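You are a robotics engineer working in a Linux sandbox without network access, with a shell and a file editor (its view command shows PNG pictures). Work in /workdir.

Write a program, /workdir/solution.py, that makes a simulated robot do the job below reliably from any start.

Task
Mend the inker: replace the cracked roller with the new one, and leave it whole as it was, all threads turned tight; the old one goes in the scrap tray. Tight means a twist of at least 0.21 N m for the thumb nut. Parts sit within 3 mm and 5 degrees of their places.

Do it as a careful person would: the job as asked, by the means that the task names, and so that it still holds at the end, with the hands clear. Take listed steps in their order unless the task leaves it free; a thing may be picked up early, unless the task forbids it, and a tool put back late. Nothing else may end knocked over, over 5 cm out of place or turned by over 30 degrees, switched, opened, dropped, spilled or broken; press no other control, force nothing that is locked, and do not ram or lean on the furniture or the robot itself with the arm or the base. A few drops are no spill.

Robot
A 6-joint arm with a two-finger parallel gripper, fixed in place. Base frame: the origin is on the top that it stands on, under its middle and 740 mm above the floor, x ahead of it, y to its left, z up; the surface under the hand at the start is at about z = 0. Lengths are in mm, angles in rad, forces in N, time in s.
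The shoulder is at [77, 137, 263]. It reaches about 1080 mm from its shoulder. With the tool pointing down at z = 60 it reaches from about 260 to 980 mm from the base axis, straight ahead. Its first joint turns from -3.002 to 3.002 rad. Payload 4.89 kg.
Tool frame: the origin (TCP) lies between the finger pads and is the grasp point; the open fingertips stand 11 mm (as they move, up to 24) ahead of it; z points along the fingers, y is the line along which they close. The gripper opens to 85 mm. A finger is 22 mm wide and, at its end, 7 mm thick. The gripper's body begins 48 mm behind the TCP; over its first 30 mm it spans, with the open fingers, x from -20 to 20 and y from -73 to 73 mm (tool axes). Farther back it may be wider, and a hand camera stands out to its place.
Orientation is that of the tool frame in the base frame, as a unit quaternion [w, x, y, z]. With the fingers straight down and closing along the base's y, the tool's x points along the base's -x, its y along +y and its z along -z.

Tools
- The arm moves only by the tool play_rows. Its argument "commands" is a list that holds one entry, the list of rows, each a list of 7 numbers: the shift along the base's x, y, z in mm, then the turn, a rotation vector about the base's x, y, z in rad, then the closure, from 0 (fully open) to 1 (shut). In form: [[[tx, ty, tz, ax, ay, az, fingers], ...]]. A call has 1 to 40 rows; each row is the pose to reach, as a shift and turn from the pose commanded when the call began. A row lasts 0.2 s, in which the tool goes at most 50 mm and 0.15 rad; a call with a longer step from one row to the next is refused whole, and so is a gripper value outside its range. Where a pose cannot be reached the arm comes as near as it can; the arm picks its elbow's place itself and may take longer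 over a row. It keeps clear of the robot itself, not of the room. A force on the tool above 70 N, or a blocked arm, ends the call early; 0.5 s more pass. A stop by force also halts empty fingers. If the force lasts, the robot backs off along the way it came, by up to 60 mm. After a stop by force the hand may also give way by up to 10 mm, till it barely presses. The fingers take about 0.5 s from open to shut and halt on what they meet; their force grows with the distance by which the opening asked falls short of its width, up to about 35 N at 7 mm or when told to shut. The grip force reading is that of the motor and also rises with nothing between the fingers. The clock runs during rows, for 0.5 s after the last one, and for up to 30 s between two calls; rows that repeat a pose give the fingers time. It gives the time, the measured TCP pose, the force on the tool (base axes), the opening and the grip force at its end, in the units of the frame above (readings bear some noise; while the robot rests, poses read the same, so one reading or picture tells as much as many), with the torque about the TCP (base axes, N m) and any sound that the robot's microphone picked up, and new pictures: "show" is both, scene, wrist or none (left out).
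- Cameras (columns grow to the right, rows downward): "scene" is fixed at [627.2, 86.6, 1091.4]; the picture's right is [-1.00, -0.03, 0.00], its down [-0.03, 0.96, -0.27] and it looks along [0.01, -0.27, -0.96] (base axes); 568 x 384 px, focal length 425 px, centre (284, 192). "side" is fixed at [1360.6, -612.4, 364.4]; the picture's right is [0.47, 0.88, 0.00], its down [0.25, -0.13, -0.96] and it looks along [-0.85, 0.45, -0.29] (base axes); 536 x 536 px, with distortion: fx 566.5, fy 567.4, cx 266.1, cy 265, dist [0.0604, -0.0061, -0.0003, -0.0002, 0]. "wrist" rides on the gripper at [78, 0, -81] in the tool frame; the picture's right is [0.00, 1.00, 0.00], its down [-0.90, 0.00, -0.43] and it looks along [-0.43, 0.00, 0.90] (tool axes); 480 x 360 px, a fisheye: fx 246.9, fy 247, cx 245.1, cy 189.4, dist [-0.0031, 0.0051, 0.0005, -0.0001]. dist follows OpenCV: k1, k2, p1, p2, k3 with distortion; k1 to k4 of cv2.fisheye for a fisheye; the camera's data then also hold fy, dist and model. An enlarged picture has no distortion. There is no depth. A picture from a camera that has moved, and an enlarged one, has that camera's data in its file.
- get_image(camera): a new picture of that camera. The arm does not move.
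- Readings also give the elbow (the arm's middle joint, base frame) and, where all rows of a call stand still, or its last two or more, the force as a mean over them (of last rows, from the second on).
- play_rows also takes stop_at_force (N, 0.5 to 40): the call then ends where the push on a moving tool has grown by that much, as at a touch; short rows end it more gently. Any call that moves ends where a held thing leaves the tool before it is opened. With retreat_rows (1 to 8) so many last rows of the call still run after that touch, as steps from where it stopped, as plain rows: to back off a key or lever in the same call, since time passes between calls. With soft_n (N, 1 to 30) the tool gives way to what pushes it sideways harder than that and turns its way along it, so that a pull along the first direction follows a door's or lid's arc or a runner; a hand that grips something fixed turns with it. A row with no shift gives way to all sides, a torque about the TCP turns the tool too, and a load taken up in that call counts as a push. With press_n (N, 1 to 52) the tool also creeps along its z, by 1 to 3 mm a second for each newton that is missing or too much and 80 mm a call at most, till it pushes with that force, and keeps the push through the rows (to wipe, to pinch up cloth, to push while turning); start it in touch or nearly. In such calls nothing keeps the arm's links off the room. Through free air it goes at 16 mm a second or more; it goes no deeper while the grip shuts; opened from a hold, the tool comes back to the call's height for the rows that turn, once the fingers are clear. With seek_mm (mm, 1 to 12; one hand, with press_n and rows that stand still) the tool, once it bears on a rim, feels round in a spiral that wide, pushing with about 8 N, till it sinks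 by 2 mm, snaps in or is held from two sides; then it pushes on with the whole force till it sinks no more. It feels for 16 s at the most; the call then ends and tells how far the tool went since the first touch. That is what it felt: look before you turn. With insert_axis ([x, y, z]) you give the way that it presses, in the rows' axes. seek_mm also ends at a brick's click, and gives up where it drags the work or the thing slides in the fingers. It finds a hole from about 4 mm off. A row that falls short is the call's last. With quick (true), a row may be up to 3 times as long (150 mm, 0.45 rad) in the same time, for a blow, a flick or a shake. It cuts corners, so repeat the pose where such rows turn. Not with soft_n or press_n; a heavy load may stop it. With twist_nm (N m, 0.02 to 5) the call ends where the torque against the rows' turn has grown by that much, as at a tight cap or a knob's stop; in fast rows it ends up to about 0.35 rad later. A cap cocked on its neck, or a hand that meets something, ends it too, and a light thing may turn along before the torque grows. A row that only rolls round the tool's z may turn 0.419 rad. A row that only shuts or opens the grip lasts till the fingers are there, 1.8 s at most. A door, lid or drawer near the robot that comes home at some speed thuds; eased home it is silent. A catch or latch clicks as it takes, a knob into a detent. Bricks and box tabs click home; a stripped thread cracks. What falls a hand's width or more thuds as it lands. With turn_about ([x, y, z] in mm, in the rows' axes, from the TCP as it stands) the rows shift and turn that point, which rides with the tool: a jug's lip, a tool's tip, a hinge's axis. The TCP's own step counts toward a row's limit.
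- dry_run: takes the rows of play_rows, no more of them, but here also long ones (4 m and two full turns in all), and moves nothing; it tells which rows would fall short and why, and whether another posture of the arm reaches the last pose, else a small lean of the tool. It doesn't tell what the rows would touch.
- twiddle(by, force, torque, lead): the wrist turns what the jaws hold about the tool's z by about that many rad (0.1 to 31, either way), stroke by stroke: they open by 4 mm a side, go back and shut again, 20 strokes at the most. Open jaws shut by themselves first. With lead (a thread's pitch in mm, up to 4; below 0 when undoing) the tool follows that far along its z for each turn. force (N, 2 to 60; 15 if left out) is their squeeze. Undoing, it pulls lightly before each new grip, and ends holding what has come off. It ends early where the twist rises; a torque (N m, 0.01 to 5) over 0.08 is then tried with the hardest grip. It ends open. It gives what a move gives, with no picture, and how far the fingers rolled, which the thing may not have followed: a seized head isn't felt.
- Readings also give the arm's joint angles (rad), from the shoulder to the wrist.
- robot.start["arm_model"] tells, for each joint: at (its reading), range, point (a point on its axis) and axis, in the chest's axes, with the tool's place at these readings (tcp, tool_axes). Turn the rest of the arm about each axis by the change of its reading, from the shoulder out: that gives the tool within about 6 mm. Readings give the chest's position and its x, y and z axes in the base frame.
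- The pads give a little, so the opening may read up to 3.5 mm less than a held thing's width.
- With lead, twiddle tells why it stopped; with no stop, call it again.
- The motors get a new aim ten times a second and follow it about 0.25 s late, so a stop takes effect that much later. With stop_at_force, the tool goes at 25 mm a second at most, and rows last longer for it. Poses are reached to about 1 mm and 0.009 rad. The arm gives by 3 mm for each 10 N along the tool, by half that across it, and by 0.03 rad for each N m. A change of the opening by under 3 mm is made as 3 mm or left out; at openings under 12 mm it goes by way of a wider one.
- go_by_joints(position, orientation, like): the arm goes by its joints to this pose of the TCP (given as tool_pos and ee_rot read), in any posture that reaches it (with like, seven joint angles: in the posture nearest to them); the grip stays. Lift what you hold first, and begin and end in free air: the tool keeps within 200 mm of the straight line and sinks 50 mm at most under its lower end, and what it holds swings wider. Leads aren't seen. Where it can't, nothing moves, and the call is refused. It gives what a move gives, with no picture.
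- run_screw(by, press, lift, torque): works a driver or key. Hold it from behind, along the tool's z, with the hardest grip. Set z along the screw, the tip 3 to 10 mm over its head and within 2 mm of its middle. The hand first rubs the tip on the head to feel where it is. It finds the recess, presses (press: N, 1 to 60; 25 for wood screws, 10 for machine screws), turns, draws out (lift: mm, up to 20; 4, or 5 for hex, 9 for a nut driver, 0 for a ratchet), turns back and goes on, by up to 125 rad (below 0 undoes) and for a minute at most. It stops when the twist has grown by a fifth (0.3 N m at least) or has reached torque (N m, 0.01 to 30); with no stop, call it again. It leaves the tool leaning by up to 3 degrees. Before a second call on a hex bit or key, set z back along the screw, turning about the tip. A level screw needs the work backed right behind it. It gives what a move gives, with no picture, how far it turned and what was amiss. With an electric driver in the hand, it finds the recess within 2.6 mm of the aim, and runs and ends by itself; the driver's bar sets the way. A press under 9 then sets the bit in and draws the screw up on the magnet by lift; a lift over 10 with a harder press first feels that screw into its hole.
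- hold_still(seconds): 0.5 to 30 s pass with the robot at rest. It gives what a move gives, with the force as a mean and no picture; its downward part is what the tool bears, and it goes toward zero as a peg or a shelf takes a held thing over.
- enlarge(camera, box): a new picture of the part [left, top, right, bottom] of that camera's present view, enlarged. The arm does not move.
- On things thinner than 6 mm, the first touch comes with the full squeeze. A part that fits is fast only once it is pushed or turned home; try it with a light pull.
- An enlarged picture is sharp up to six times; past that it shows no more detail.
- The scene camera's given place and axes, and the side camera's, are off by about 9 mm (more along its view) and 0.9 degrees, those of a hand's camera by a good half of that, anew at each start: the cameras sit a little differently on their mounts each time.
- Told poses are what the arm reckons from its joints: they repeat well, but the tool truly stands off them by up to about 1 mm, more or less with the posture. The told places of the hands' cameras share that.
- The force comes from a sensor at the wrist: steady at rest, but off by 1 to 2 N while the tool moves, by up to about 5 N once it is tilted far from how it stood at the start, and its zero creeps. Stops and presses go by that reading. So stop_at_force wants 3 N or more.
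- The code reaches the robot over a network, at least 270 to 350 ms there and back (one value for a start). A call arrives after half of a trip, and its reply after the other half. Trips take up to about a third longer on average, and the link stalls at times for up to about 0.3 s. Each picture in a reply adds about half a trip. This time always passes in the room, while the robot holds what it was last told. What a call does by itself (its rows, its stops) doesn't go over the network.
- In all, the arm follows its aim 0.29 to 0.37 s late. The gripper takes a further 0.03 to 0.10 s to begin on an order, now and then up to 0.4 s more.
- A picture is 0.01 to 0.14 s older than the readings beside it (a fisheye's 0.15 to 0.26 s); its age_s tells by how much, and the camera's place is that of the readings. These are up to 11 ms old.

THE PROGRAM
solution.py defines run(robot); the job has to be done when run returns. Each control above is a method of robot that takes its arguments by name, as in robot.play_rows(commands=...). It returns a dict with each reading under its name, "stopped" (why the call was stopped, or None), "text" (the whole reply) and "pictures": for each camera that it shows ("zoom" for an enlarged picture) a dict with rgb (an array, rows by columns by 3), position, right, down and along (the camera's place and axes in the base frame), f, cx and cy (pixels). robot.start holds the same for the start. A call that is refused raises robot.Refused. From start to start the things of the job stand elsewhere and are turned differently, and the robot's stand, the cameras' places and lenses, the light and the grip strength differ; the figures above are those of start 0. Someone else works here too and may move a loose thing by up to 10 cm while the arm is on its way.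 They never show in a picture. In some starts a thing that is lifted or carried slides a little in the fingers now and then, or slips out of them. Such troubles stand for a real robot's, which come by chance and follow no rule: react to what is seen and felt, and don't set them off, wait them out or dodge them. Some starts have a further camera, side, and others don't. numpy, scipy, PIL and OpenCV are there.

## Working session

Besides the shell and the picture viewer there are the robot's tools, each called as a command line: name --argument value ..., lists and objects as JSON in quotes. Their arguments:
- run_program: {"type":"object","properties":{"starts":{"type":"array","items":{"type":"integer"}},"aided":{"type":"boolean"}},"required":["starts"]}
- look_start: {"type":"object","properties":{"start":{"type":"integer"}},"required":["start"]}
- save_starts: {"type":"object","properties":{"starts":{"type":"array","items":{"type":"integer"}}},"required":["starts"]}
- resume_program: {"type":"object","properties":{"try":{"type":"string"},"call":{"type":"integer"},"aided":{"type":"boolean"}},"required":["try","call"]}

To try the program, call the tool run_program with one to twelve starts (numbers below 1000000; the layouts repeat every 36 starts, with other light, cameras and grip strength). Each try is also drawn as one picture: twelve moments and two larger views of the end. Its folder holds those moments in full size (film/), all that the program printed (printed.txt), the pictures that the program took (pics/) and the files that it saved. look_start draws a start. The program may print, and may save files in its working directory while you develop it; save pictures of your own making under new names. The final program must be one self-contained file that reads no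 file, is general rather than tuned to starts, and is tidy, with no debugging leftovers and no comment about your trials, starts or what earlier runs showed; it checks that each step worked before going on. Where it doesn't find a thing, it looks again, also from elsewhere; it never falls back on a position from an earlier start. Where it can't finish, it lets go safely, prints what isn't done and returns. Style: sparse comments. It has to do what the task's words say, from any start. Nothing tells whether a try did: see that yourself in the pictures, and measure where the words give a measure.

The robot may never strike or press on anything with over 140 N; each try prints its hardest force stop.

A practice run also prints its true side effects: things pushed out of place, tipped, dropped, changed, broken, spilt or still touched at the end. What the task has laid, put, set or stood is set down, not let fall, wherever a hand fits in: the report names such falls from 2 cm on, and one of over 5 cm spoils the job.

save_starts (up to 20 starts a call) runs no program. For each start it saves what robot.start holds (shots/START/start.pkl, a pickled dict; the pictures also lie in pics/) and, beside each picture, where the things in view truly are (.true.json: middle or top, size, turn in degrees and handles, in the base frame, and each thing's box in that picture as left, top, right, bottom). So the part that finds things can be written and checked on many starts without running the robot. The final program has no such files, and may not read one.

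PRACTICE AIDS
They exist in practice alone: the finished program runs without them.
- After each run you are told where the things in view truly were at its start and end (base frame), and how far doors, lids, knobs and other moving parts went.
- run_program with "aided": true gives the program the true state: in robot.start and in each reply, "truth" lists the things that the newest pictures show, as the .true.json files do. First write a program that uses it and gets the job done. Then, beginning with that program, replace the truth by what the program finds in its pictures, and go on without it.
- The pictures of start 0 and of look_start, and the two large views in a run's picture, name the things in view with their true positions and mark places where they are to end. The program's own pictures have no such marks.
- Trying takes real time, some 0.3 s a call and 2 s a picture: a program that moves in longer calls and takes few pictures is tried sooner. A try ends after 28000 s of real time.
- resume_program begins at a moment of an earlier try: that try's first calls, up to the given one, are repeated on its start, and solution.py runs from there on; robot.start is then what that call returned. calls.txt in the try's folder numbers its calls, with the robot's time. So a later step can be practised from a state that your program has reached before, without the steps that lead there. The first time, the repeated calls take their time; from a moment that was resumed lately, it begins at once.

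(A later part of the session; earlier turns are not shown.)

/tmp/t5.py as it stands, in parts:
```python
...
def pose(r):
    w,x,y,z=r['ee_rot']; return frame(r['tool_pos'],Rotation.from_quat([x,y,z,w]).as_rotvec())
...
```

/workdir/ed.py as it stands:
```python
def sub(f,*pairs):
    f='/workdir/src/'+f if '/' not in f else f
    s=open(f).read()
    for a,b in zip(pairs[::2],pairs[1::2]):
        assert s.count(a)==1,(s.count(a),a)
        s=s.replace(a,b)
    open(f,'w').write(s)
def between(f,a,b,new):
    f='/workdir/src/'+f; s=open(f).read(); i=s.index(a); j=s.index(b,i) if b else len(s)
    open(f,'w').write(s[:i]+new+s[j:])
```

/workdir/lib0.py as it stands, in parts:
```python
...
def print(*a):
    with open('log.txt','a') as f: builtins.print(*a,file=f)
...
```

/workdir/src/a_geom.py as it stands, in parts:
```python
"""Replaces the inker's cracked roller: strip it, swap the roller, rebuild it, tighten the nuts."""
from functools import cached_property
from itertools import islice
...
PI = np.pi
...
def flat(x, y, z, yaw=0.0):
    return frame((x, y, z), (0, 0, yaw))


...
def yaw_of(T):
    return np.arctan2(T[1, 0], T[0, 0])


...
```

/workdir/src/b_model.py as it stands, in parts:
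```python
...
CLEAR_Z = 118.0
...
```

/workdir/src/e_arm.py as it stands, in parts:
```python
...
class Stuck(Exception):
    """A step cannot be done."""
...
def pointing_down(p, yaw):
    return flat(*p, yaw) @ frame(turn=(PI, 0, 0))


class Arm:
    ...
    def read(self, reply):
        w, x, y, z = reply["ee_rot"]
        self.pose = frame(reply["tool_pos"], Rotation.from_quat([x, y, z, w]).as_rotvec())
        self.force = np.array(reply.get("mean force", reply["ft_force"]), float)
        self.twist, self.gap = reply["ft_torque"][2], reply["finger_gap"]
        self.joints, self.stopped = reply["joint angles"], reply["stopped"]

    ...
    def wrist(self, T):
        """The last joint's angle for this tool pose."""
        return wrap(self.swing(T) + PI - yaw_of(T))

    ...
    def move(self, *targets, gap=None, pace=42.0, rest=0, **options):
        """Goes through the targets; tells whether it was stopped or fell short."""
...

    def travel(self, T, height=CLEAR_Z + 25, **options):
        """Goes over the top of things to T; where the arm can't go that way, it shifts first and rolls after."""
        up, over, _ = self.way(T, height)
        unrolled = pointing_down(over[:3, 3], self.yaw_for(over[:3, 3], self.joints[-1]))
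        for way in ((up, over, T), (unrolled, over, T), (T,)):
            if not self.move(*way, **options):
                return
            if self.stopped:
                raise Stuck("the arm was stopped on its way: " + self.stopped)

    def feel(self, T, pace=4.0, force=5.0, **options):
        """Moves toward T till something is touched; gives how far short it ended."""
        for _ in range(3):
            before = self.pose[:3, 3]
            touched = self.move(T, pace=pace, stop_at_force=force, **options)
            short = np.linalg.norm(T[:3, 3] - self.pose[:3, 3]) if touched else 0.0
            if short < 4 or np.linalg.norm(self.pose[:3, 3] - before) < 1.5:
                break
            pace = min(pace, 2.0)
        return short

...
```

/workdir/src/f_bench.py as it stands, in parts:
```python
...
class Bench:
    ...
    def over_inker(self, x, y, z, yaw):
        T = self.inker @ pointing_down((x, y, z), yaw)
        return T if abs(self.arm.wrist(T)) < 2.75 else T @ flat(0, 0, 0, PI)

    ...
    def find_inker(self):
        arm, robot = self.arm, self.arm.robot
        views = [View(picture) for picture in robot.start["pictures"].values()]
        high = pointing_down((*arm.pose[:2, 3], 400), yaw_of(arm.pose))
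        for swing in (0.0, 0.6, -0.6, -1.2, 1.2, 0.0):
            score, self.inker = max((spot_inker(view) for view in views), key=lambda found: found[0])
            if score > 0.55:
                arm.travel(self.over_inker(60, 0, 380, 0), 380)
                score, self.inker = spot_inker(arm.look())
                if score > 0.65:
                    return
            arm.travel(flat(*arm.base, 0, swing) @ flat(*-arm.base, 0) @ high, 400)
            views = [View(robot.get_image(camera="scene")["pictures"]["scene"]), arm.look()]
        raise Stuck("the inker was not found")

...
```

```bash
cd /workdir && python3 - <<'EOF'
import pickle,glob
for d in sorted(glob.glob('runs/01[4567]_*')+glob.glob('runs/02[56]_*')):
    st,L=pickle.load(open(d+'/rec.pkl','rb'))
    if st['tool_pos'][0]<300 or abs(st['tool_pos'][1])>400 or d.endswith('23'): print(d,st['tool_pos'],st['ee_rot'],st['joint angles'],L[0][2]['tool_pos'],L[0][2]['joint angles'])
st,L=pickle.load(open('runs/026_start59/rec.pkl','rb'))
for n,k,r in L[:26]:
    if n=='play_rows': print([round(x,2) for x in k['commands'][0][0]],r['tool_pos'],r['joint angles'],r['elbow'])
EOF
```

```text
runs/014_start2 [385.1, -417.9, 342.5] [0.0, -0.001, 1.0, 0.0] [-1.166, 0.079, 0.0, 1.756, 1.834, 1.571, -1.166] [480.1, -116.4, 379.5] [-0.581, -0.173, 0.0, 1.897, 1.728, 1.574, 1.805]
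runs/014_start29 [345.2, -472.9, 305.5] [0.0, 0.0, 1.0, 0.0] [-1.274, 0.161, 0.0, 1.763, 1.923, 1.571, -1.274] [465.2, -90.2, 379.7] [-0.548, -0.225, 0.0, 1.939, 1.712, 1.571, 1.037]
runs/015_start12 [273.7, -413.6, 367.2] [-0.001, 0.0, 1.0, 0.0] [-1.386, -0.091, 0.0, 1.859, 1.768, 1.573, -1.386] [617.1, -110.7, 379.7] [-0.435, 0.152, 0.0, 1.578, 1.731, 1.571, 1.913]
runs/015_start20 [439.6, -460.7, 385.3] [0.0, -0.001, 1.0, 0.0] [-1.108, 0.222, 0.0, 1.478, 1.7, 1.571, -1.11] [408.3, -518.5, 379.9] [-1.197, 0.29, 0.0, 1.405, 1.693, 1.567, 1.812]
runs/015_start23 [-159.3, -759.0, 313.3] [0.0, 0.0, 1.0, 0.001] [-2.023, 0.744, 0.0, 0.88, 1.621, 1.573, -2.021] [331.0, -541.0, 379.8] [-1.328, 0.241, 0.0, 1.47, 1.714, 1.574, 1.663]
runs/017_start17 [228.2, -583.6, 302.3] [0.0, 0.0, 1.0, -0.001] [-1.513, 0.288, 0.0, 1.611, 1.901, 1.571, -1.511] [375.9, -526.4, 380.0] [-1.25, 0.264, 0.0, 1.436, 1.7, 1.573, 1.751]
runs/025_start58 [309.4, -436.6, 289.5] [0.0, 0.0, 1.0, 0.0] [-1.321, 0.059, 0.0, 1.92, 1.979, 1.571, -1.323] [512.4, 7.9, 380.1] [-0.283, -0.129, 0.0, 1.861, 1.73, 1.573, 2.068]
runs/025_start59 [-219.9, -743.9, 468.4] [0.0, 0.0, 1.0, -0.001] [-2.1, 0.972, 0.0, 0.04, 1.012, 1.571, -2.101] [-189.5, -732.1, 464.0] [-2.073, 0.764, 0.0, 0.45, 1.215, 1.573, -1.908]
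runs/025_start60 [372.1, -468.1, 343.6] [0.0, 0.0, 1.0, 0.0] [-1.223, 0.159, 0.0, 1.663, 1.82, 1.571, -1.223] [583.4, -83.7, 380.3] [-0.415, 0.061, 0.0, 1.676, 1.737, 1.569, 1.967]
runs/025_start63 [-51.1, 466.7, 329.8] [0.0, 0.0, 1.0, 0.0] [1.522, -0.033, 0.0, 1.904, 1.871, 1.571, 1.522] [29.1, 513.3, 380.0] [1.367, 0.023, 0.0, 1.717, 1.74, 1.569, 1.358]
runs/026_start59 [-219.9, -743.9, 468.4] [0.0, 0.0, 1.0, -0.001] [-2.1, 0.972, 0.0, 0.04, 1.012, 1.571, -2.101] [-189.6, -732.1, 463.7] [-2.073, 0.763, 0.0, 0.456, 1.22, 1.573, -1.906]
[0.0, 0.0, 0.0, 0.0, 0.0, 0.0, 0.0] [-189.6, -732.1, 463.7] [-2.073, 0.763, 0.0, 0.456, 1.22, 1.573, -1.906] [-75.1, -260.9, 570.0]
[36.57, 14.16, -5.58, 0.0, -0.0, 0.07, 0.0] [-189.7, -732.1, 463.6] [-2.073, 0.763, 0.0, 0.457, 1.222, 1.571, -1.908] [-74.9, -259.8, 571.2]
[24.94, 9.65, -3.8, 0.0, -0.0, -0.14, 0.0] [-189.7, -732.1, 463.6] [-2.073, 0.763, 0.0, 0.457, 1.222, 1.571, -1.908] [-74.9, -259.8, 571.2]
[0.0, 0.0, 0.0, 0.0, 0.0, 0.0, 0.0] [-189.7, -732.1, 463.6] [-2.073, 0.763, 0.0, 0.457, 1.222, 1.571, -1.908] [-74.9, -259.8, 571.2]
[-15.1, -5.9, -31.8, 0.0, -0.0, -0.01, 0.0] [-189.7, -732.1, 463.6] [-2.073, 0.763, 0.0, 0.457, 1.222, 1.571, -1.908] [-74.9, -259.8, 571.2]
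[-15.1, -5.9, -31.8, 0.0, -0.0, 0.08, 0.0] [-189.7, -732.1, 463.6] [-2.073, 0.763, 0.0, 0.457, 1.222, 1.571, -1.908] [-74.9, -259.8, 571.2]
[0.0, 0.0, 0.0, 0.0, 0.0, 0.0, 0.0] [-189.7, -732.1, 463.6] [-2.073, 0.763, 0.0, 0.457, 1.222, 1.571, -1.908] [-74.9, -259.8, 571.2]
[36.64, 14.15, -5.57, 0.0, -0.0, 0.05, 0.0] [-189.7, -732.1, 463.6] [-2.073, 0.763, 0.0, 0.457, 1.222, 1.571, -1.908] [-74.9, -259.8, 571.2]
[24.98, 9.65, -3.8, 0.0, -0.0, -0.14, 0.0] [-189.7, -732.1, 463.6] [-2.073, 0.763, 0.0, 0.457, 1.222, 1.571, -1.908] [-74.9, -259.8, 571.2]
[0.0, 0.0, 0.0, 0.0, 0.0, 0.0, 0.0] [-188.2, -732.1, 463.8] [-2.072, 0.759, 0.0, 0.463, 1.223, 1.571, -1.906] [-73.9, -260.1, 571.1]
[39.75, -3.63, -5.8, 0.0, -0.0, 0.05, 0.0] [-188.3, -732.1, 463.8] [-2.072, 0.759, 0.0, 0.463, 1.223, 1.571, -1.906] [-73.9, -260.1, 571.1]
[39.76, -3.63, -5.8, 0.0, -0.0, 0.07, 0.0] [-188.3, -732.1, 463.8] [-2.072, 0.759, 0.0, 0.461, 1.223, 1.571, -1.906] [-73.9, -260.1, 571.1]
[0.0, 0.0, 0.0, 0.0, 0.0, 0.0, 0.0] [-188.3, -732.1, 463.8] [-2.072, 0.759, 0.0, 0.463, 1.223, 1.571, -1.906] [-73.9, -260.1, 571.1]
[36.55, 14.08, -5.59, 0.0, -0.0, 0.05, 0.0] [-188.3, -732.1, 463.8] [-2.072, 0.759, 0.0, 0.463, 1.223, 1.571, -1.906] [-73.9, -260.1, 571.1]
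[24.92, 9.6, -3.81, 0.0, -0.0, -0.14, 0.0] [-188.3, -732.1, 463.8] [-2.072, 0.759, 0.0, 0.463, 1.223, 1.571, -1.906] [-73.9, -260.1, 571.1]
[0.0, 0.0, 0.0, 0.0, 0.0, 0.0, 0.0] [-188.2, -732.1, 463.8] [-2.072, 0.759, 0.0, 0.463, 1.223, 1.571, -1.906] [-73.9, -260.1, 571.1]
[-33.57, 23.01, -5.32, 0.0, -0.0, -0.05, 0.0] [-188.3, -732.1, 463.8] [-2.072, 0.759, 0.0, 0.463, 1.223, 1.571, -1.906] [-73.9, -260.1, 571.1]
[-33.56, 23.01, -5.32, 0.0, -0.0, -0.04, 0.0] [-188.3, -732.1, 463.8] [-2.072, 0.759, 0.0, 0.463, 1.223, 1.571, -1.906] [-73.9, -260.1, 571.1]
```

View /workdir/runs/026_start59/film.png

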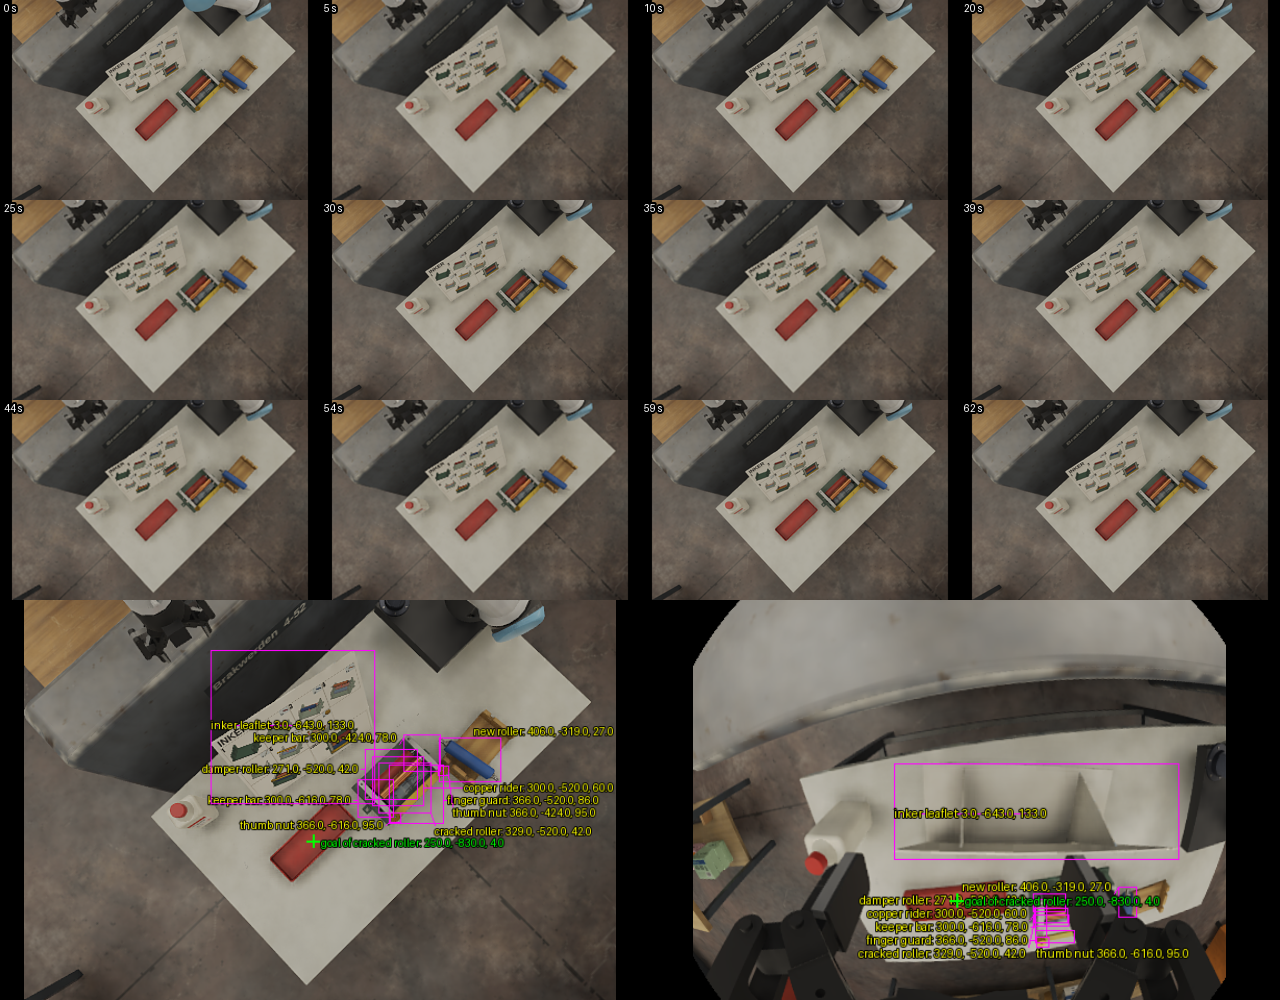

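```bash
cd /workdir && cat > solution.py <<'EOF'
import numpy as np
def run(robot):
    def probe():
        for d in ([30,0,0,0],[-30,0,0,0],[0,30,0,0],[0,0,-30,0],[0,0,30,0],[0,0,0,.14],[0,0,0,-.14],[25,10,-4,-.14],[25,10,-4,0]):
            for n in (1,10):
                t=robot.dry_run(commands=[[[d[0]*i,d[1]*i,d[2]*i,0,0,d[3]*i,0] for i in range(1,n+1)]])['text']
                print(d,n,t.split('\n')[0][:130])
    probe()
    r=robot.play_rows(commands=[[[25.2*i,9.74*i,-3.84*i,0,0,-.137*i,0] for i in range(0,5)]]); print(r['text'])
    probe()
    try:
        r=robot.go_by_joints(position=[334,-530,380],orientation=[0,1,0,0],like=r['joint angles']); print(r['text'])
    except robot.Refused as e: print('refused',e)
EOF
```

```text
(no output)
```

run_program --starts '[59]' --aided true

```text
start 59: the program ran to its end; ended at 18 s after 38 calls; force stops 0; side effects: none; picture: runs/027_start59/film.png
truly, at the start (base frame, mm): damper roller middle [271.0, -520.0, 42.0], turned 90.0 degrees; new roller middle [406.0, -319.0, 27.0], turned 10.0 degrees; copper rider middle [300.0, -520.0, 60.0], turned 90.0 degrees; keeper bar middle [300.0, -616.0, 78.0], turned 90.0 degrees; keeper bar middle [300.0, -424.0, 78.0], turned 90.0 degrees; finger guard middle [366.0, -520.0, 86.0], turned 90.0 degrees; thumb nut middle [366.0, -616.0, 95.0], turned 90.0 degrees; thumb nut middle [366.0, -424.0, 95.0], turned 90.0 degrees; cracked roller middle [329.0, -520.0, 42.0], turned 90.0 degrees; scrap tray inside top [250.0, -830.0, 4.0], turned 90.0 degrees
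truly, at the end (base frame, mm): damper roller middle [271.0, -520.0, 42.0], turned 90.0 degrees; new roller middle [406.0, -319.0, 27.0], turned 10.0 degrees; copper rider middle [300.0, -520.0, 60.0], turned 90.0 degrees; keeper bar middle [300.0, -616.0, 78.0], turned 90.0 degrees; keeper bar middle [300.0, -424.0, 78.0], turned 90.0 degrees; finger guard middle [366.0, -520.0, 86.0], turned 90.0 degrees; thumb nut middle [366.0, -616.0, 95.0], turned 90.0 degrees; thumb nut middle [366.0, -424.0, 95.0], turned 90.0 degrees; cracked roller middle [329.0, -520.0, 42.0], turned 90.0 degrees; scrap tray inside top [250.0, -830.0, 4.0], turned 90.0 degrees

[30, 0, 0, 0] 1 would fall short: row 1 (row 1: the arm would meet the robot's body; short by 30.0 mm and 0.0 rad; no clear posture reaches the la
[30, 0, 0, 0] 10 would fall short: row 1, 2, 3, 4, 5, 6, 7, 8, 9, 10 (row 1: the arm would meet the robot's body; short by 30.0 mm and 0.0 rad; ano
[-30, 0, 0, 0] 1 every row is in reach
[-30, 0, 0, 0] 10 would fall short: row 3, 4, 5, 6, 7, 8, 9, 10 (row 3: joint 3 at its end (1 is at the shoulder); short by 11.0 mm and 0.0 rad; no 
[0, 30, 0, 0] 1 would fall short: row 1 (row 1: the arm would meet the robot's body; short by 30.0 mm and 0.0 rad; no clear posture reaches the la
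[0, 30, 0, 0] 10 would fall short: row 1, 2, 3, 4, 5, 6, 7, 8, 9, 10 (row 1: the arm would meet the robot's body; short by 30.0 mm and 0.0 rad; no 
[0, 0, -30, 0] 1 would fall short: row 1 (row 1: the arm would meet the robot's body; short by 30.0 mm and 0.0 rad; no clear posture reaches the la
[0, 0, -30, 0] 10 would fall short: row 1, 2, 3, 4, 5, 6, 7, 8, 9, 10 (row 1: the arm would meet the robot's body; short by 30.0 mm and 0.0 rad; ano
[0, 0, 30, 0] 1 every row is in reach
[0, 0, 30, 0] 10 would fall short: row 2, 3, 4, 5, 6, 7, 8, 9, 10 (row 2: joint 3 at its end (1 is at the shoulder); short by 21.0 mm and 0.0 rad; 
[0, 0, 0, 0.14] 1 every row is in reach
[0, 0, 0, 0.14] 10 would fall short: row 9, 10 (row 9: joint 6 at its end (1 is at the shoulder); short by 1.0 mm and 0.105 rad; another posture of t
[0, 0, 0, -0.14] 1 every row is in reach
[0, 0, 0, -0.14] 10 every row is in reach
[25, 10, -4, -0.14] 1 would fall short: row 1 (row 1: the arm would meet the robot's body; short by 27.0 mm and 0.14 rad; no clear posture reaches the l
[25, 10, -4, -0.14] 10 would fall short: row 1, 2, 3, 4, 5, 6, 7, 8, 9, 10 (row 1: the arm would meet the robot's body; short by 27.0 mm and 0.14 rad; an
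[25, 10, -4, 0] 1 would fall short: row 1 (row 1: the arm would meet the robot's body; short by 27.0 mm and 0.0 rad; no clear posture reaches the la
[25, 10, -4, 0] 10 would fall short: row 1, 2, 3, 4, 5, 6, 7, 8, 9, 10 (row 1: the arm would meet the robot's body; short by 27.0 mm and 0.0 rad; ano
time: 17.6
tool_pos: [334.6, -530.0, 380.2]
ee_rot: [0.0, 1.0, 0.0, -0.002]
ft_force: [-0.2, -0.1, -0.1]
ft_torque: [0.0, -0.02, -0.02]
finger_gap: 85.1
grasp_force: 0.1
joint angles: [-1.318, 0.223, 0.0, 1.489, 1.712, 1.574, 1.824]
elbow: [90.1, -89.0, 677.9]
chest position: [0.0, 0.0, 263.1]
chest axes: [[1.0, 0.0, 0.0], [0.0, 1.0, 0.0], [0.0, 0.0, 1.0]]
```

```bash
cd /workdir && cat > /tmp/e.py <<'EOF'
from ed import *
between('e_arm.py','    def travel(self','    def feel(self','''    def travel(self, T, height=CLEAR_Z + 25, **options):
        """Goes over the top of things to T, cutting a corner that is out of reach; tells whether it got there."""
        way = self.way(T, height)
        while way and self.move(*way, **options):
            if self.stopped:
                raise Stuck("the arm was stopped on its way: " + self.stopped)
            way.pop(0)
        return bool(way)

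    def fly(self, T):
        """Goes to a pose high over the table, by the joints where the straight way is barred."""
        if self.travel(T, T[2, 3]):
            return
        x, y, z, w = Rotation.from_matrix(T[:3, :3]).as_quat().tolist()
        like = [float(self.swing(T)), 0.1, 0.0, 1.6, 1.7, PI / 2, float(self.wrist(T))]
        with suppress(self.robot.Refused):
            self.read(self.robot.go_by_joints(position=T[:3, 3].tolist(), orientation=[w, x, y, z], like=like))
        self.aim = self.pose

''')
sub('a_geom.py','from functools import','from contextlib import suppress\nfrom functools import')
sub('f_bench.py','arm.travel(self.over_inker(60, 0, 380, 0), 380)','arm.fly(self.over_inker(60, 0, 380, 0))',
'''        high = pointing_down((*arm.pose[:2, 3], 400), yaw_of(arm.pose))
        for swing in (0.0, 0.6, -0.6, -1.2, 1.2, 0.0):''','''        for swing in (0.0, -0.7, -1.4, -0.7, 0.0, 0.7, 1.4, 0.7):''',
'''            arm.travel(flat(*arm.base, 0, swing) @ flat(*-arm.base, 0) @ high, 400)
''','''            arm.fly(flat(*arm.base, 0, swing) @ pointing_down((480, 0, 400), PI))
''')
EOF
PYTHONPATH=. python3 /tmp/e.py; sh build.sh
```

```text
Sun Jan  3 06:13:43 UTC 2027
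```

save_starts --starts '[504,505,506,507,508,509,510,511,512,513,514,515,516,517,518,519,520,521,522,523]'

```text
shots/504: start.pkl, pics/000_scene.true.json, pics/000_wrist.true.json, pics/000_side.true.json
shots/505: start.pkl, pics/000_scene.true.json, pics/000_wrist.true.json, pics/000_side.true.json
shots/506: start.pkl, pics/000_scene.true.json, pics/000_wrist.true.json, pics/000_side.true.json
shots/507: start.pkl, pics/000_scene.true.json, pics/000_wrist.true.json, pics/000_side.true.json
shots/508: start.pkl, pics/000_scene.true.json, pics/000_wrist.true.json, pics/000_side.true.json
shots/509: start.pkl, pics/000_scene.true.json, pics/000_wrist.true.json, pics/000_side.true.json
shots/510: start.pkl, pics/000_scene.true.json, pics/000_wrist.true.json, pics/000_side.true.json
shots/511: start.pkl, pics/000_scene.true.json, pics/000_wrist.true.json, pics/000_side.true.json
shots/512: start.pkl, pics/000_scene.true.json, pics/000_wrist.true.json, pics/000_side.true.json
shots/513: start.pkl, pics/000_scene.true.json, pics/000_wrist.true.json, pics/000_side.true.json
shots/514: start.pkl, pics/000_scene.true.json, pics/000_wrist.true.json, pics/000_side.true.json
shots/515: start.pkl, pics/000_scene.true.json, pics/000_wrist.true.json, pics/000_side.true.json
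shots/516: start.pkl, pics/000_scene.true.json, pics/000_wrist.true.json, pics/000_side.true.json
shots/517: start.pkl, pics/000_scene.true.json, pics/000_wrist.true.json, pics/000_side.true.json
shots/518: start.pkl, pics/000_scene.true.json, pics/000_wrist.true.json, pics/000_side.true.json
shots/519: start.pkl, pics/000_scene.true.json, pics/000_wrist.true.json, pics/000_side.true.json
shots/520: start.pkl, pics/000_scene.true.json, pics/000_wrist.true.json, pics/000_side.true.json
shots/521: start.pkl, pics/000_scene.true.json, pics/000_wrist.true.json, pics/000_side.true.json
shots/522: start.pkl, pics/000_scene.true.json, pics/000_wrist.true.json, pics/000_side.true.json
shots/523: start.pkl, pics/000_scene.true.json, pics/000_wrist.true.json, pics/000_side.true.json
```

save_starts --starts '[524,525,526,527,528,529,530,531,532,533,534,535,536,537,538,539,563,567,599,603]'

```text
shots/524: start.pkl, pics/000_scene.true.json, pics/000_wrist.true.json, pics/000_side.true.json
shots/525: start.pkl, pics/000_scene.true.json, pics/000_wrist.true.json, pics/000_side.true.json
shots/526: start.pkl, pics/000_scene.true.json, pics/000_wrist.true.json, pics/000_side.true.json
shots/527: start.pkl, pics/000_scene.true.json, pics/000_wrist.true.json, pics/000_side.true.json
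shots/528: start.pkl, pics/000_scene.true.json, pics/000_wrist.true.json, pics/000_side.true.json
shots/529: start.pkl, pics/000_scene.true.json, pics/000_wrist.true.json, pics/000_side.true.json
shots/530: start.pkl, pics/000_scene.true.json, pics/000_wrist.true.json, pics/000_side.true.json
shots/531: start.pkl, pics/000_scene.true.json, pics/000_wrist.true.json, pics/000_side.true.json
shots/532: start.pkl, pics/000_scene.true.json, pics/000_wrist.true.json, pics/000_side.true.json
shots/533: start.pkl, pics/000_scene.true.json, pics/000_wrist.true.json, pics/000_side.true.json
shots/534: start.pkl, pics/000_scene.true.json, pics/000_wrist.true.json, pics/000_side.true.json
shots/535: start.pkl, pics/000_scene.true.json, pics/000_wrist.true.json, pics/000_side.true.json
shots/536: start.pkl, pics/000_scene.true.json, pics/000_wrist.true.json, pics/000_side.true.json
shots/537: start.pkl, pics/000_scene.true.json, pics/000_wrist.true.json, pics/000_side.true.json
shots/538: start.pkl, pics/000_scene.true.json, pics/000_wrist.true.json, pics/000_side.true.json
shots/539: start.pkl, pics/000_scene.true.json, pics/000_wrist.true.json, pics/000_side.true.json
shots/563: start.pkl, pics/000_scene.true.json, pics/000_wrist.true.json, pics/000_side.true.json
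shots/567: start.pkl, pics/000_scene.true.json, pics/000_wrist.true.json, pics/000_side.true.json
shots/599: start.pkl, pics/000_scene.true.json, pics/000_wrist.true.json, pics/000_side.true.json
shots/603: start.pkl, pics/000_scene.true.json, pics/000_wrist.true.json, pics/000_side.true.json
```

```bash
cd /workdir && ls && wc -l src/*.py && cat build.sh
```

```text
__pycache__
brk.py
build.sh
dev.py
devwrap.py
ed.py
inj.sh
inject.py
lg.sh
lib0.py
mont.py
pics
runs
shots
side.py
sm.sh
solution.py
src
src_v1
src_v2
start0
  160 src/a_geom.py
   84 src/b_model.py
  184 src/c_view.py
  212 src/d_search.py
  184 src/e_arm.py
  208 src/f_bench.py
  563 src/g_job.py
 1595 total
cd /workdir
if [ "$1" = final ]; then cat src/*.py | grep -v '#DEV$' > solution.py; else cat src/*.py devwrap.py $1 > solution.py; fi
python3 -m py_compile solution.py; date
```

```bash
cd /workdir && cat src/e_arm.py src/f_bench.py
```

```text
# ---------------------------------------------------------------- the arm

class Lost(Exception):
    """The held part has left the fingers."""


class Stuck(Exception):
    """A step cannot be done."""


def closure(gap):
    return float(np.clip(1 - gap / 85, 0, 1))


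def pointing_down(p, yaw):
    return flat(*p, yaw) @ frame(turn=(PI, 0, 0))


class Arm:
    WRIST_END = 2.9

    def __init__(self, robot):
        self.robot, self.closure, self.holding = robot, 0.0, None
        self.read(robot.start)
        self.aim = self.pose
        model = robot.start["arm_model"]
        self.base = np.add(robot.start["chest position"], model["point"][0])[:2]
        self.offset = np.subtract(model["tcp"], model["point"][0]) @ model["axis"][1]
        self.lens = View(robot.start["pictures"]["wrist"])
        self.camera = inv(self.pose) @ self.lens.told
        self.sightings, self.mount = [self.camera], np.eye(4)

    def read(self, reply):
        w, x, y, z = reply["ee_rot"]
        self.pose = frame(reply["tool_pos"], Rotation.from_quat([x, y, z, w]).as_rotvec())
        self.force = np.array(reply.get("mean force", reply["ft_force"]), float)
        self.twist, self.gap = reply["ft_torque"][2], reply["finger_gap"]
        self.joints, self.stopped = reply["joint angles"], reply["stopped"]

    def swing(self, T):
        """The first joint's angle for this tool pose."""
        d = apply(T, (0, 0, -242))[:2] - self.base
        return np.arctan2(d[1], d[0]) - np.arcsin(np.clip(self.offset / np.hypot(*d), -1, 1))

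    def wrist(self, T):
        """The last joint's angle for this tool pose."""
        return wrap(self.swing(T) + PI - yaw_of(T))

    def yaw_for(self, p, wrist):
        return self.swing(pointing_down(p, 0)) + PI - wrist

    def row(self, start, T):
        return [*(T[:3, 3] - start[:3, 3]), *turn_between(start, T), self.closure]

    def play(self, rows, **options):
        """Runs the rows; tells whether something stopped them."""
        self.read(self.robot.play_rows(commands=[np.round(rows, 5).tolist()], **options))
        p = self.aim[:3, 3] + rows[-1][:3]
        self.aim = frame(p, rows[-1][3:6]) @ frame(-self.aim[:3, 3]) @ self.aim
        lag = self.pose[:3, 3] - p
        if self.stopped or np.linalg.norm(lag) > 8 or np.linalg.norm(turn_between(self.aim, self.pose)) > 0.06:
            self.aim = self.pose
        elif "press_n" in options:
            self.aim = shifted(self.aim, (lag[2] - 0.3 * options["press_n"]) * UP)
        elif np.linalg.norm(rows[-1][:3]) > 8:
            self.aim = shifted(self.aim, 0.3 * lag)
        if self.holding and (self.gap < self.holding - 5 or "left the tool" in (self.stopped or "")):
            self.holding = None
            raise Lost()
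        return bool(self.stopped)

    def path(self, targets, pace):
        """Poses a row apart through the targets, turning the way round that the wrist allows."""
        poses, A = [], self.aim
        for B in targets:
            yaw = wrap(self.swing(B) - self.swing(A)) - self.wrist(B) + self.wrist(A)
            tilt, shift = turn_between(A, flat(0, 0, 0, -yaw) @ B), B[:3, 3] - A[:3, 3]
            n = int(np.ceil(max(np.linalg.norm(shift) / pace, (abs(yaw) + np.linalg.norm(tilt)) / 0.14, 1e-6)))
            for s in np.arange(1, n + 1) / n:
                T = flat(0, 0, 0, s * yaw) @ frame(turn=s * tilt) @ A
                T[:3, 3] = A[:3, 3] + s * shift
                poses.append(T)
            A = B
        return poses

    def move(self, *targets, gap=None, pace=42.0, rest=0, **options):
        """Goes through the targets; tells whether it was stopped or fell short."""
        if gap is not None:
            self.closure = closure(gap)
        poses = self.path(targets, pace)
        poses += poses[-1:] * rest
        rows = []
        for i, T in enumerate(poses):
            rows.append(self.row(self.aim, T))
            if i == len(poses) - 1 or len(rows) == 40 or np.linalg.norm(rows[-1][3:6]) > 2.9:
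                if self.play(rows, **options) or not alike(self.aim, T, 8, 0.06):
                    return True
                rows = []
        return False

    def raised(self, rise):
        return shifted(self.aim, rise * UP)

    def way(self, T, height):
        """Up to that height, across, and down to T."""
        return [shifted(P, UP * max(0.0, height - P[2, 3])) for P in (self.aim, T)] + [T]

    def travel(self, T, height=CLEAR_Z + 25, **options):
        """Goes over the top of things to T, cutting a corner that is out of reach; tells whether it got there."""
        way = self.way(T, height)
        while way and self.move(*way, **options):
            if self.stopped:
                raise Stuck("the arm was stopped on its way: " + self.stopped)
            way.pop(0)
        return bool(way)

    def fly(self, T):
        """Goes to a pose high over the table, by the joints where the straight way is barred."""
        if self.travel(T, T[2, 3]):
            return
        x, y, z, w = Rotation.from_matrix(T[:3, :3]).as_quat().tolist()
        like = [float(self.swing(T)), 0.1, 0.0, 1.6, 1.7, PI / 2, float(self.wrist(T))]
        with suppress(self.robot.Refused):
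            self.read(self.robot.go_by_joints(position=T[:3, 3].tolist(), orientation=[w, x, y, z], like=like))
        self.aim = self.pose

    def feel(self, T, pace=4.0, force=5.0, **options):
        """Moves toward T till something is touched; gives how far short it ended."""
        for _ in range(3):
            before = self.pose[:3, 3]
            touched = self.move(T, pace=pace, stop_at_force=force, **options)
            short = np.linalg.norm(T[:3, 3] - self.pose[:3, 3]) if touched else 0.0
            if short < 4 or np.linalg.norm(self.pose[:3, 3] - before) < 1.5:
                break
            pace = min(pace, 2.0)
        return short

    def line_up(self, T, within, tries):
        """Works off the error that a move to T has left across the table."""
        for _ in range(tries):
            error = (T[:3, 3] - self.pose[:3, 3]) * (1, 1, 0)
            if abs(error).max() < within:
                return
            lead = self.aim[:3, 3] - T[:3, 3] + np.where(abs(error) < within, 0, 0.6 * error)
            self.move(shifted(T, np.clip(lead, -0.9, 0.9)))

    def roll_rows(self, angle, step=0.41, rise=0.0):
        """Rows that turn the upright tool about the vertical."""
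        n = int(abs(angle) / step) + 1
        return [[0, 0, rise, 0, 0, angle * i / n, self.closure] for i in range(1, n + 1)]

    def fingers(self, gap):
        self.closure = closure(gap)
        self.play([[0] * 6 + [self.closure]] * 2)

    def reaches(self, *targets):
        poses = self.path(targets, 40)
        rows = np.array([self.row(self.aim, T) for T in poses[::-1][::1 + len(poses) // 40][::-1]])
        for before, turn in zip(rows[:, 3:6], rows[1:, 3:6]):
            if np.linalg.norm(turn - before) > PI:
                turn -= 2 * PI * unit(turn)
        return "fall short" not in self.robot.dry_run(commands=[np.round(rows, 5).tolist()])["text"]

    def look(self, around=None, margin=12):
        """A wrist picture, enlarged on the given points if there are any."""
        if around is None:
            picture = self.robot.get_image(camera="wrist")["pictures"]["wrist"]
        else:
            uv = self.lens.pixels(apply(inv(self.pose @ self.camera @ self.mount), around))
            limit = np.array([(45, 0), self.lens.size - (45, 15)])
            low = np.clip(uv.min(0) - margin, limit[0], limit[1] - 70)
            high = np.clip(uv.max(0) + margin, low + 70, limit[1])
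            box = [int(v) for v in (*low, *high)]
            picture = self.robot.enlarge(camera="wrist", box=box)["pictures"]["zoom"]
        view = View(picture, self.mount)
        if len(self.sightings) < 8:
            self.sightings.append(inv(self.pose) @ view.told)
            turn = Rotation.from_matrix([T[:3, :3] for T in self.sightings]).mean().as_rotvec()
            self.camera = frame(np.mean(self.sightings, axis=0)[:3, 3], turn)
        self.pose = view.told @ inv(self.camera)
        view.hand = [(hand_shape(self.gap, with_camera=False), self.pose)]
        return view


# ---------------------------------------------------------------- knowing where things are

class Part:
    def __init__(self, name, kind, seat=None):
        self.name, self.kind, self.seat, self.pose = name, kind, seat, seat
        self.untouched, self.merit = seat is not None, 0.0

    @property
    def cloud(self):
        return apply(self.pose, self.kind.shape.cloud)

    def off(self, T):
        """How far each of its two ends is from where it would be at pose T, in base axes."""
        ends = [(self.kind.half[0], 0, 0), (-self.kind.half[0], 0, 0)]
        return apply(upright(self.kind, self.pose, T), ends) - apply(T, ends)

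    def seated(self):
        level = upright(self.kind, self.pose, self.seat)[2, 2] > 0.99
        return level and bool((abs(self.off(self.seat)) < (2.8, 2.8, 4.5)).all())


class Bench:
    """What stands on the table, as the cameras show it."""
    CELL, CORNER, CELLS = 4.0, np.array([-80.0, -640.0]), (130, 320)

    def __init__(self, arm):
        self.arm, self.inker, self.parts = arm, None, {}
        self.held, self.grip, self.bare = None, None, np.zeros(self.CELLS, bool)

    def things(self, but=None):
        return [(BODY, self.inker)] + [(p.kind.shape, p.pose) for p in self.parts.values()
                                       if p is not but and p is not self.held and p.pose is not None]

    def cloud(self, but=None):
        return np.vstack([apply(T, shape.cloud) for shape, T in self.things(but)])

    def near(self, part):
        return [(shape, T) for shape, T in self.things(part) if np.linalg.norm(T[:2, 3] - part.pose[:2, 3]) < 280]

    def over_inker(self, x, y, z, yaw):
        T = self.inker @ pointing_down((x, y, z), yaw)
        return T if abs(self.arm.wrist(T)) < 2.75 else T @ flat(0, 0, 0, PI)

    def look(self, around=None):
        view = self.arm.look(around)
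        if self.held:
            kind = self.held.kind
            slices = [((x, 0, 0), (kind.reach / 4, *kind.half[1:] + 1)) for x in np.arange(-3, 4, 2) * kind.reach / 4]
            view.hand.append((Shape(slices), self.arm.pose @ self.grip))
        return view

    def find_inker(self):
        arm, robot = self.arm, self.arm.robot
        views = [View(picture) for picture in robot.start["pictures"].values()]
        for swing in (0.0, -0.7, -1.4, -0.7, 0.0, 0.7, 1.4, 0.7):
            score, self.inker = max((spot_inker(view) for view in views), key=lambda found: found[0])
            if score > 0.55:
                arm.fly(self.over_inker(60, 0, 380, 0))
                score, self.inker = spot_inker(arm.look())
                if score > 0.65:
                    return
            arm.fly(flat(*arm.base, 0, swing) @ pointing_down((480, 0, 400), PI))
            views = [View(robot.get_image(camera="scene")["pictures"]["scene"]), arm.look()]
        raise Stuck("the inker was not found")

    def measure_inker(self):
        """Fits the inker's pose and the wrist camera's mounting together, from several sides."""
        arm, views = self.arm, []
        model = [(kind.shape, T) for kind, T in SEATS.values()] + [(BODY, np.eye(4))]
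        for place in ((60, 0, 380, 0), (0, 0, 180, PI), (STUD_X, 0, 150, PI / 2),
                      (10, WALL_Y, 135, 0), (10, -WALL_Y, 135, 0)):
            arm.travel(self.over_inker(*place), rest=1)
            views.append(arm.look(apply(self.inker, BODY.cloud)))
        random, best = np.random.default_rng(0), (0.0, None, None)
        for attempt in range(12):
            guess = frame(random.normal(size=3) * min(attempt, 5))

            def layout(x):
                inker, mount = self.inker @ flat(x[6], x[7], 0, x[8]), guess @ frame(x[:3], x[3:6])
                return [(shape, inker @ T) for shape, T in model], [view.told @ mount for view in views]

            x, on_edge = fit_edges(views, layout, (5, 5, 7, 0.01, 0.01, 0.01, 10, 10, 0.03),
                                   (14, 10, 7, 5, 3, 2, 1.2, 0.8))
            if on_edge.mean() > best[0]:
                best = on_edge.mean(), layout(x)[0][-1][1], inv(views[0].told) @ views[0].pose
            if best[0] > 0.7:
                break
        if best[0] < 0.5:
            raise Stuck("the inker could not be measured")
        _, self.inker, arm.mount = best
        log('calib',attempt,best[0],ps(self.inker),ps(arm.mount)) #DEV
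        for name, (kind, T) in SEATS.items():
            seat = self.inker @ T
            if abs(arm.wrist(seat @ frame(turn=(PI, 0, 0)))) > 2.5:
                seat = seat @ flat(0, 0, 0, PI)
            self.parts[name] = Part(name, kind, seat)
        for name, kind in (("scrap tray", TRAY), ("cradle", CRADLE), ("new roller", NEW)):
            self.parts[name] = Part(name, kind)
        self.parts["new roller"].seat = self.parts["cracked roller"].seat

    def survey(self, y=0.0):
        """Looks over the table from above: where it is bare, and where the loose things are."""
        height, gap = (230, None) if self.held else (360, 85)
        self.arm.travel(self.reachable(self.over_inker(60, y, height, 0)), CLEAR_Z + 40, gap=gap)
        view = self.look()
        cells = grid(*map(np.arange, self.CELLS)) * self.CELL + self.CORNER
        uv = view.project(apply(self.inker, np.column_stack([cells, np.zeros(len(cells))])))
        shown = sample(cv2.erode(view.clear, np.ones((15, 15))), uv) > 0.5
        self.bare.flat[shown] = sample(bare_table(view), uv[shown]) > 0.5
        for name in ("scrap tray", "cradle", "new roller"):
            part = self.parts[name]
            if part is not self.held and not (part.kind is NEW and part.pose is not None and part.seated()):
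                ground = Ground(self.cloud(part) if part.kind is NEW else np.zeros((1, 3)))
                found = search(part.kind, [view], ground, self.inker[:3, 3], 650)
                part.pose = found[0][1] if found and found[0][0] > 0.35 else None
                log('survey',name,found and found[0][0],found and ps(found[0][1])) #DEV

    def reachable(self, T):
        """A viewing pose near T that lies well within the arm's range."""
        d = T[:2, 3] - self.arm.base
        p = (*self.arm.base + unit(d) * np.clip(np.hypot(*d), 330, 960 - 0.5 * T[2, 3]), T[2, 3])
        wrist = self.arm.wrist(pointing_down(p, yaw_of(T)))
        return pointing_down(p, self.arm.yaw_for(p, np.clip(wrist, -2.7, 2.7)))

    def shown(self, part, T):
        """The share of the part that the wrist camera sees past other things from tool pose T."""
        return in_sight(part.cloud[::7], (T @ self.arm.camera)[:3, 3], self.near(part)).mean()

    def viewpoint(self, part, unlike=None):
        """A tool pose over the part from which little of it is hidden, turned otherwise than unlike."""
        arm, p = self.arm, (*part.pose[:2, 3], max(part.pose[2, 3] + 90, 150))
        poses = [(pointing_down(p, yaw_of(part.pose) + turn), abs(turn) / 60 + abs(np.sin(turn)) / 10)
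                 for turn in np.arange(-3, 5) * PI / 4]
        poses = [T for T, _ in sorted(poses, key=lambda pair: pair[1] - self.shown(part, pair[0]))
                 if abs(arm.wrist(T)) < 2.7 and (unlike is None or not alike(T, unlike, 20, 1.0))]
        for T in poses[:3]:
            if arm.reaches(*arm.way(T, CLEAR_Z + 25)):
                return T
        return self.reachable(shifted(poses[0], 50 * UP))

    def sight(self, part, views):
        """Corrects the part's pose if the pictures show it about where it was, and about as clearly."""
        kind, near = part.kind, self.near(part)
        level, turn = flat(*part.pose[:2, 3], kind.foot, yaw_of(part.pose)), 2 / kind.half[0]
        steps = grid(np.arange(-16, 17, 4), np.arange(-15, 16, 3), (0,), (0,), (0,), np.arange(-4, 5, 2) * turn)
        poses, spread = level @ frames(steps[:, :3], steps[:, 3:]), np.array([3, 2, 0, 0, 0, turn])
        may_tip = part.pose[2, 3] < 20 and (kind.form == "bar" or part.pose[2, 2] < 0.98)
        lies = [inv(level) @ part.pose] + (kind.lies[:2] if may_tip else [])
        starts = [anneal(lambda P, size: match(kind, views, P @ lie, size), poses, spread, keep=3)[0][1] @ lie
                  for lie in lies]
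        sigma = (3, 3, 2.5, max(0.03, turn) if kind.shape.bores else FIXED, max(0.03, turn), 0.03)
        merit, T = best_fits(kind, views, [part.pose] + starts, sigma, near)[0]
        log('sight',part.name,merit,ps(T),TRUE(part,T)) #DEV
        if merit < max(1.0, part.merit - 0.45):
            part.merit = 0.0
            return False
        part.pose, part.merit = upright(kind, T, level), merit
        level = flat(*T[:2, 3], kind.foot, yaw_of(part.pose))
        for lie in kind.lies:
            if abs(part.off(level @ lie)).max() < 7 and part.pose[:3, 2] @ (level @ lie)[:3, 2] > 0.93:
                T, on_edge = refine(kind, views, level, (3, 3, FIXED, FIXED, FIXED, 0.03), near, lie)
                if merit_of(kind, views, T, on_edge) > merit - 0.2:
                    part.pose = T
                log('  level',merit_of(kind, views, T, on_edge),ps(T),TRUE(part,T)) #DEV
        return True

    def hunt(self, part, last, attempt, ruled_out):
        """Looks for a missing part from two places; gives its likeliest pose, or None."""
        x, y = apply(inv(self.inker), last[:3, 3])[:2]
        places = ((np.clip(x, 0, 160), y, 240), (70, 0, 380), (70, -280, 330), (70, 280, 330), (-90, 0, 330))
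        (x, y, z), views = places[attempt % 5], []
        for side in (-1, 1):
            self.arm.travel(self.reachable(self.over_inker(x + 20 * side, y + 70 * side, z, 0)), 240, gap=85)
            views.append(self.look())
            if attempt < 5:
                views[-1].hand += [(p.kind.shape, p.pose) for p in self.parts.values()
                                   if p is not part and p.kind.colour == part.kind.colour and p.pose is not None]
        return self.pick_out(part, views, *((last, 240) if attempt == 0 else (self.inker, 700)), ruled_out)

    def pick_out(self, part, views, middle, radius, ruled_out):
        kind = part.kind
        taken = [p.pose for p in self.parts.values() if p is not part and p.kind is kind and p.pose is not None]
        found = [T for score, T in search(kind, views, Ground(self.cloud(part)), middle[:3, 3], radius)
                 if score > 0.25 and all(np.linalg.norm(T[:3, 3] - P[:3, 3]) > 14 for P in taken + ruled_out)]
        tilt = 4 / kind.half[0]
        fits = best_fits(kind, views, found[:10], (4, 4, 4, 0.2 if kind.shape.bores else FIXED, tilt, 0.05),
                         self.things(part))
        for m, T in fits[:3]: log('hunt',part.name,m,ps(T),TRUE(part,T)) #DEV
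        return upright(kind, fits[0][1], flat(0, 0, 0, yaw_of(middle))) if fits and fits[0][0] > 0.7 else None

    def measure_grip(self):
        """Sees how the held part sits in the fingers, and so where it is."""
        arm, part = self.arm, self.held
        kind = part.kind
        view = arm.look(apply(arm.pose @ self.grip, kind.shape.cloud), margin=20)
        pads = flat(0, 0, tip_reach(kind.width) - 3)
        steps = grid(np.arange(-24, 25, 4), (0,), np.arange(-4, 11, 2), (0,), np.arange(-0.6, 0.61, 0.05), (0,))
        poses = arm.pose @ pads @ frames(steps[:, :3], steps[:, 3:]) @ inv(pads) @ self.grip
        found = anneal(lambda P, size: match(kind, [view], P, 0.4 * size), poses,
                       np.array([2, 0.3, 1.5, 0, 0.03, 0.003]), keep=4)
        sigma = (3, 0.7, 3, 0.02 if kind.shape.bores else FIXED, 0.06, 0.01)
        merit, T = best_fits(kind, [view], (arm.pose @ self.grip, found[0][1], found[1][1]), sigma, enough=0.45)[0]
        log('grip',part.name,merit,ps(frame(turn=(PI,0,0))@inv(arm.pose)@T),TRUE(part,T)) #DEV
        if merit > 0.7:
            self.grip = inv(arm.pose) @ T
        part.pose = arm.pose @ self.grip
```

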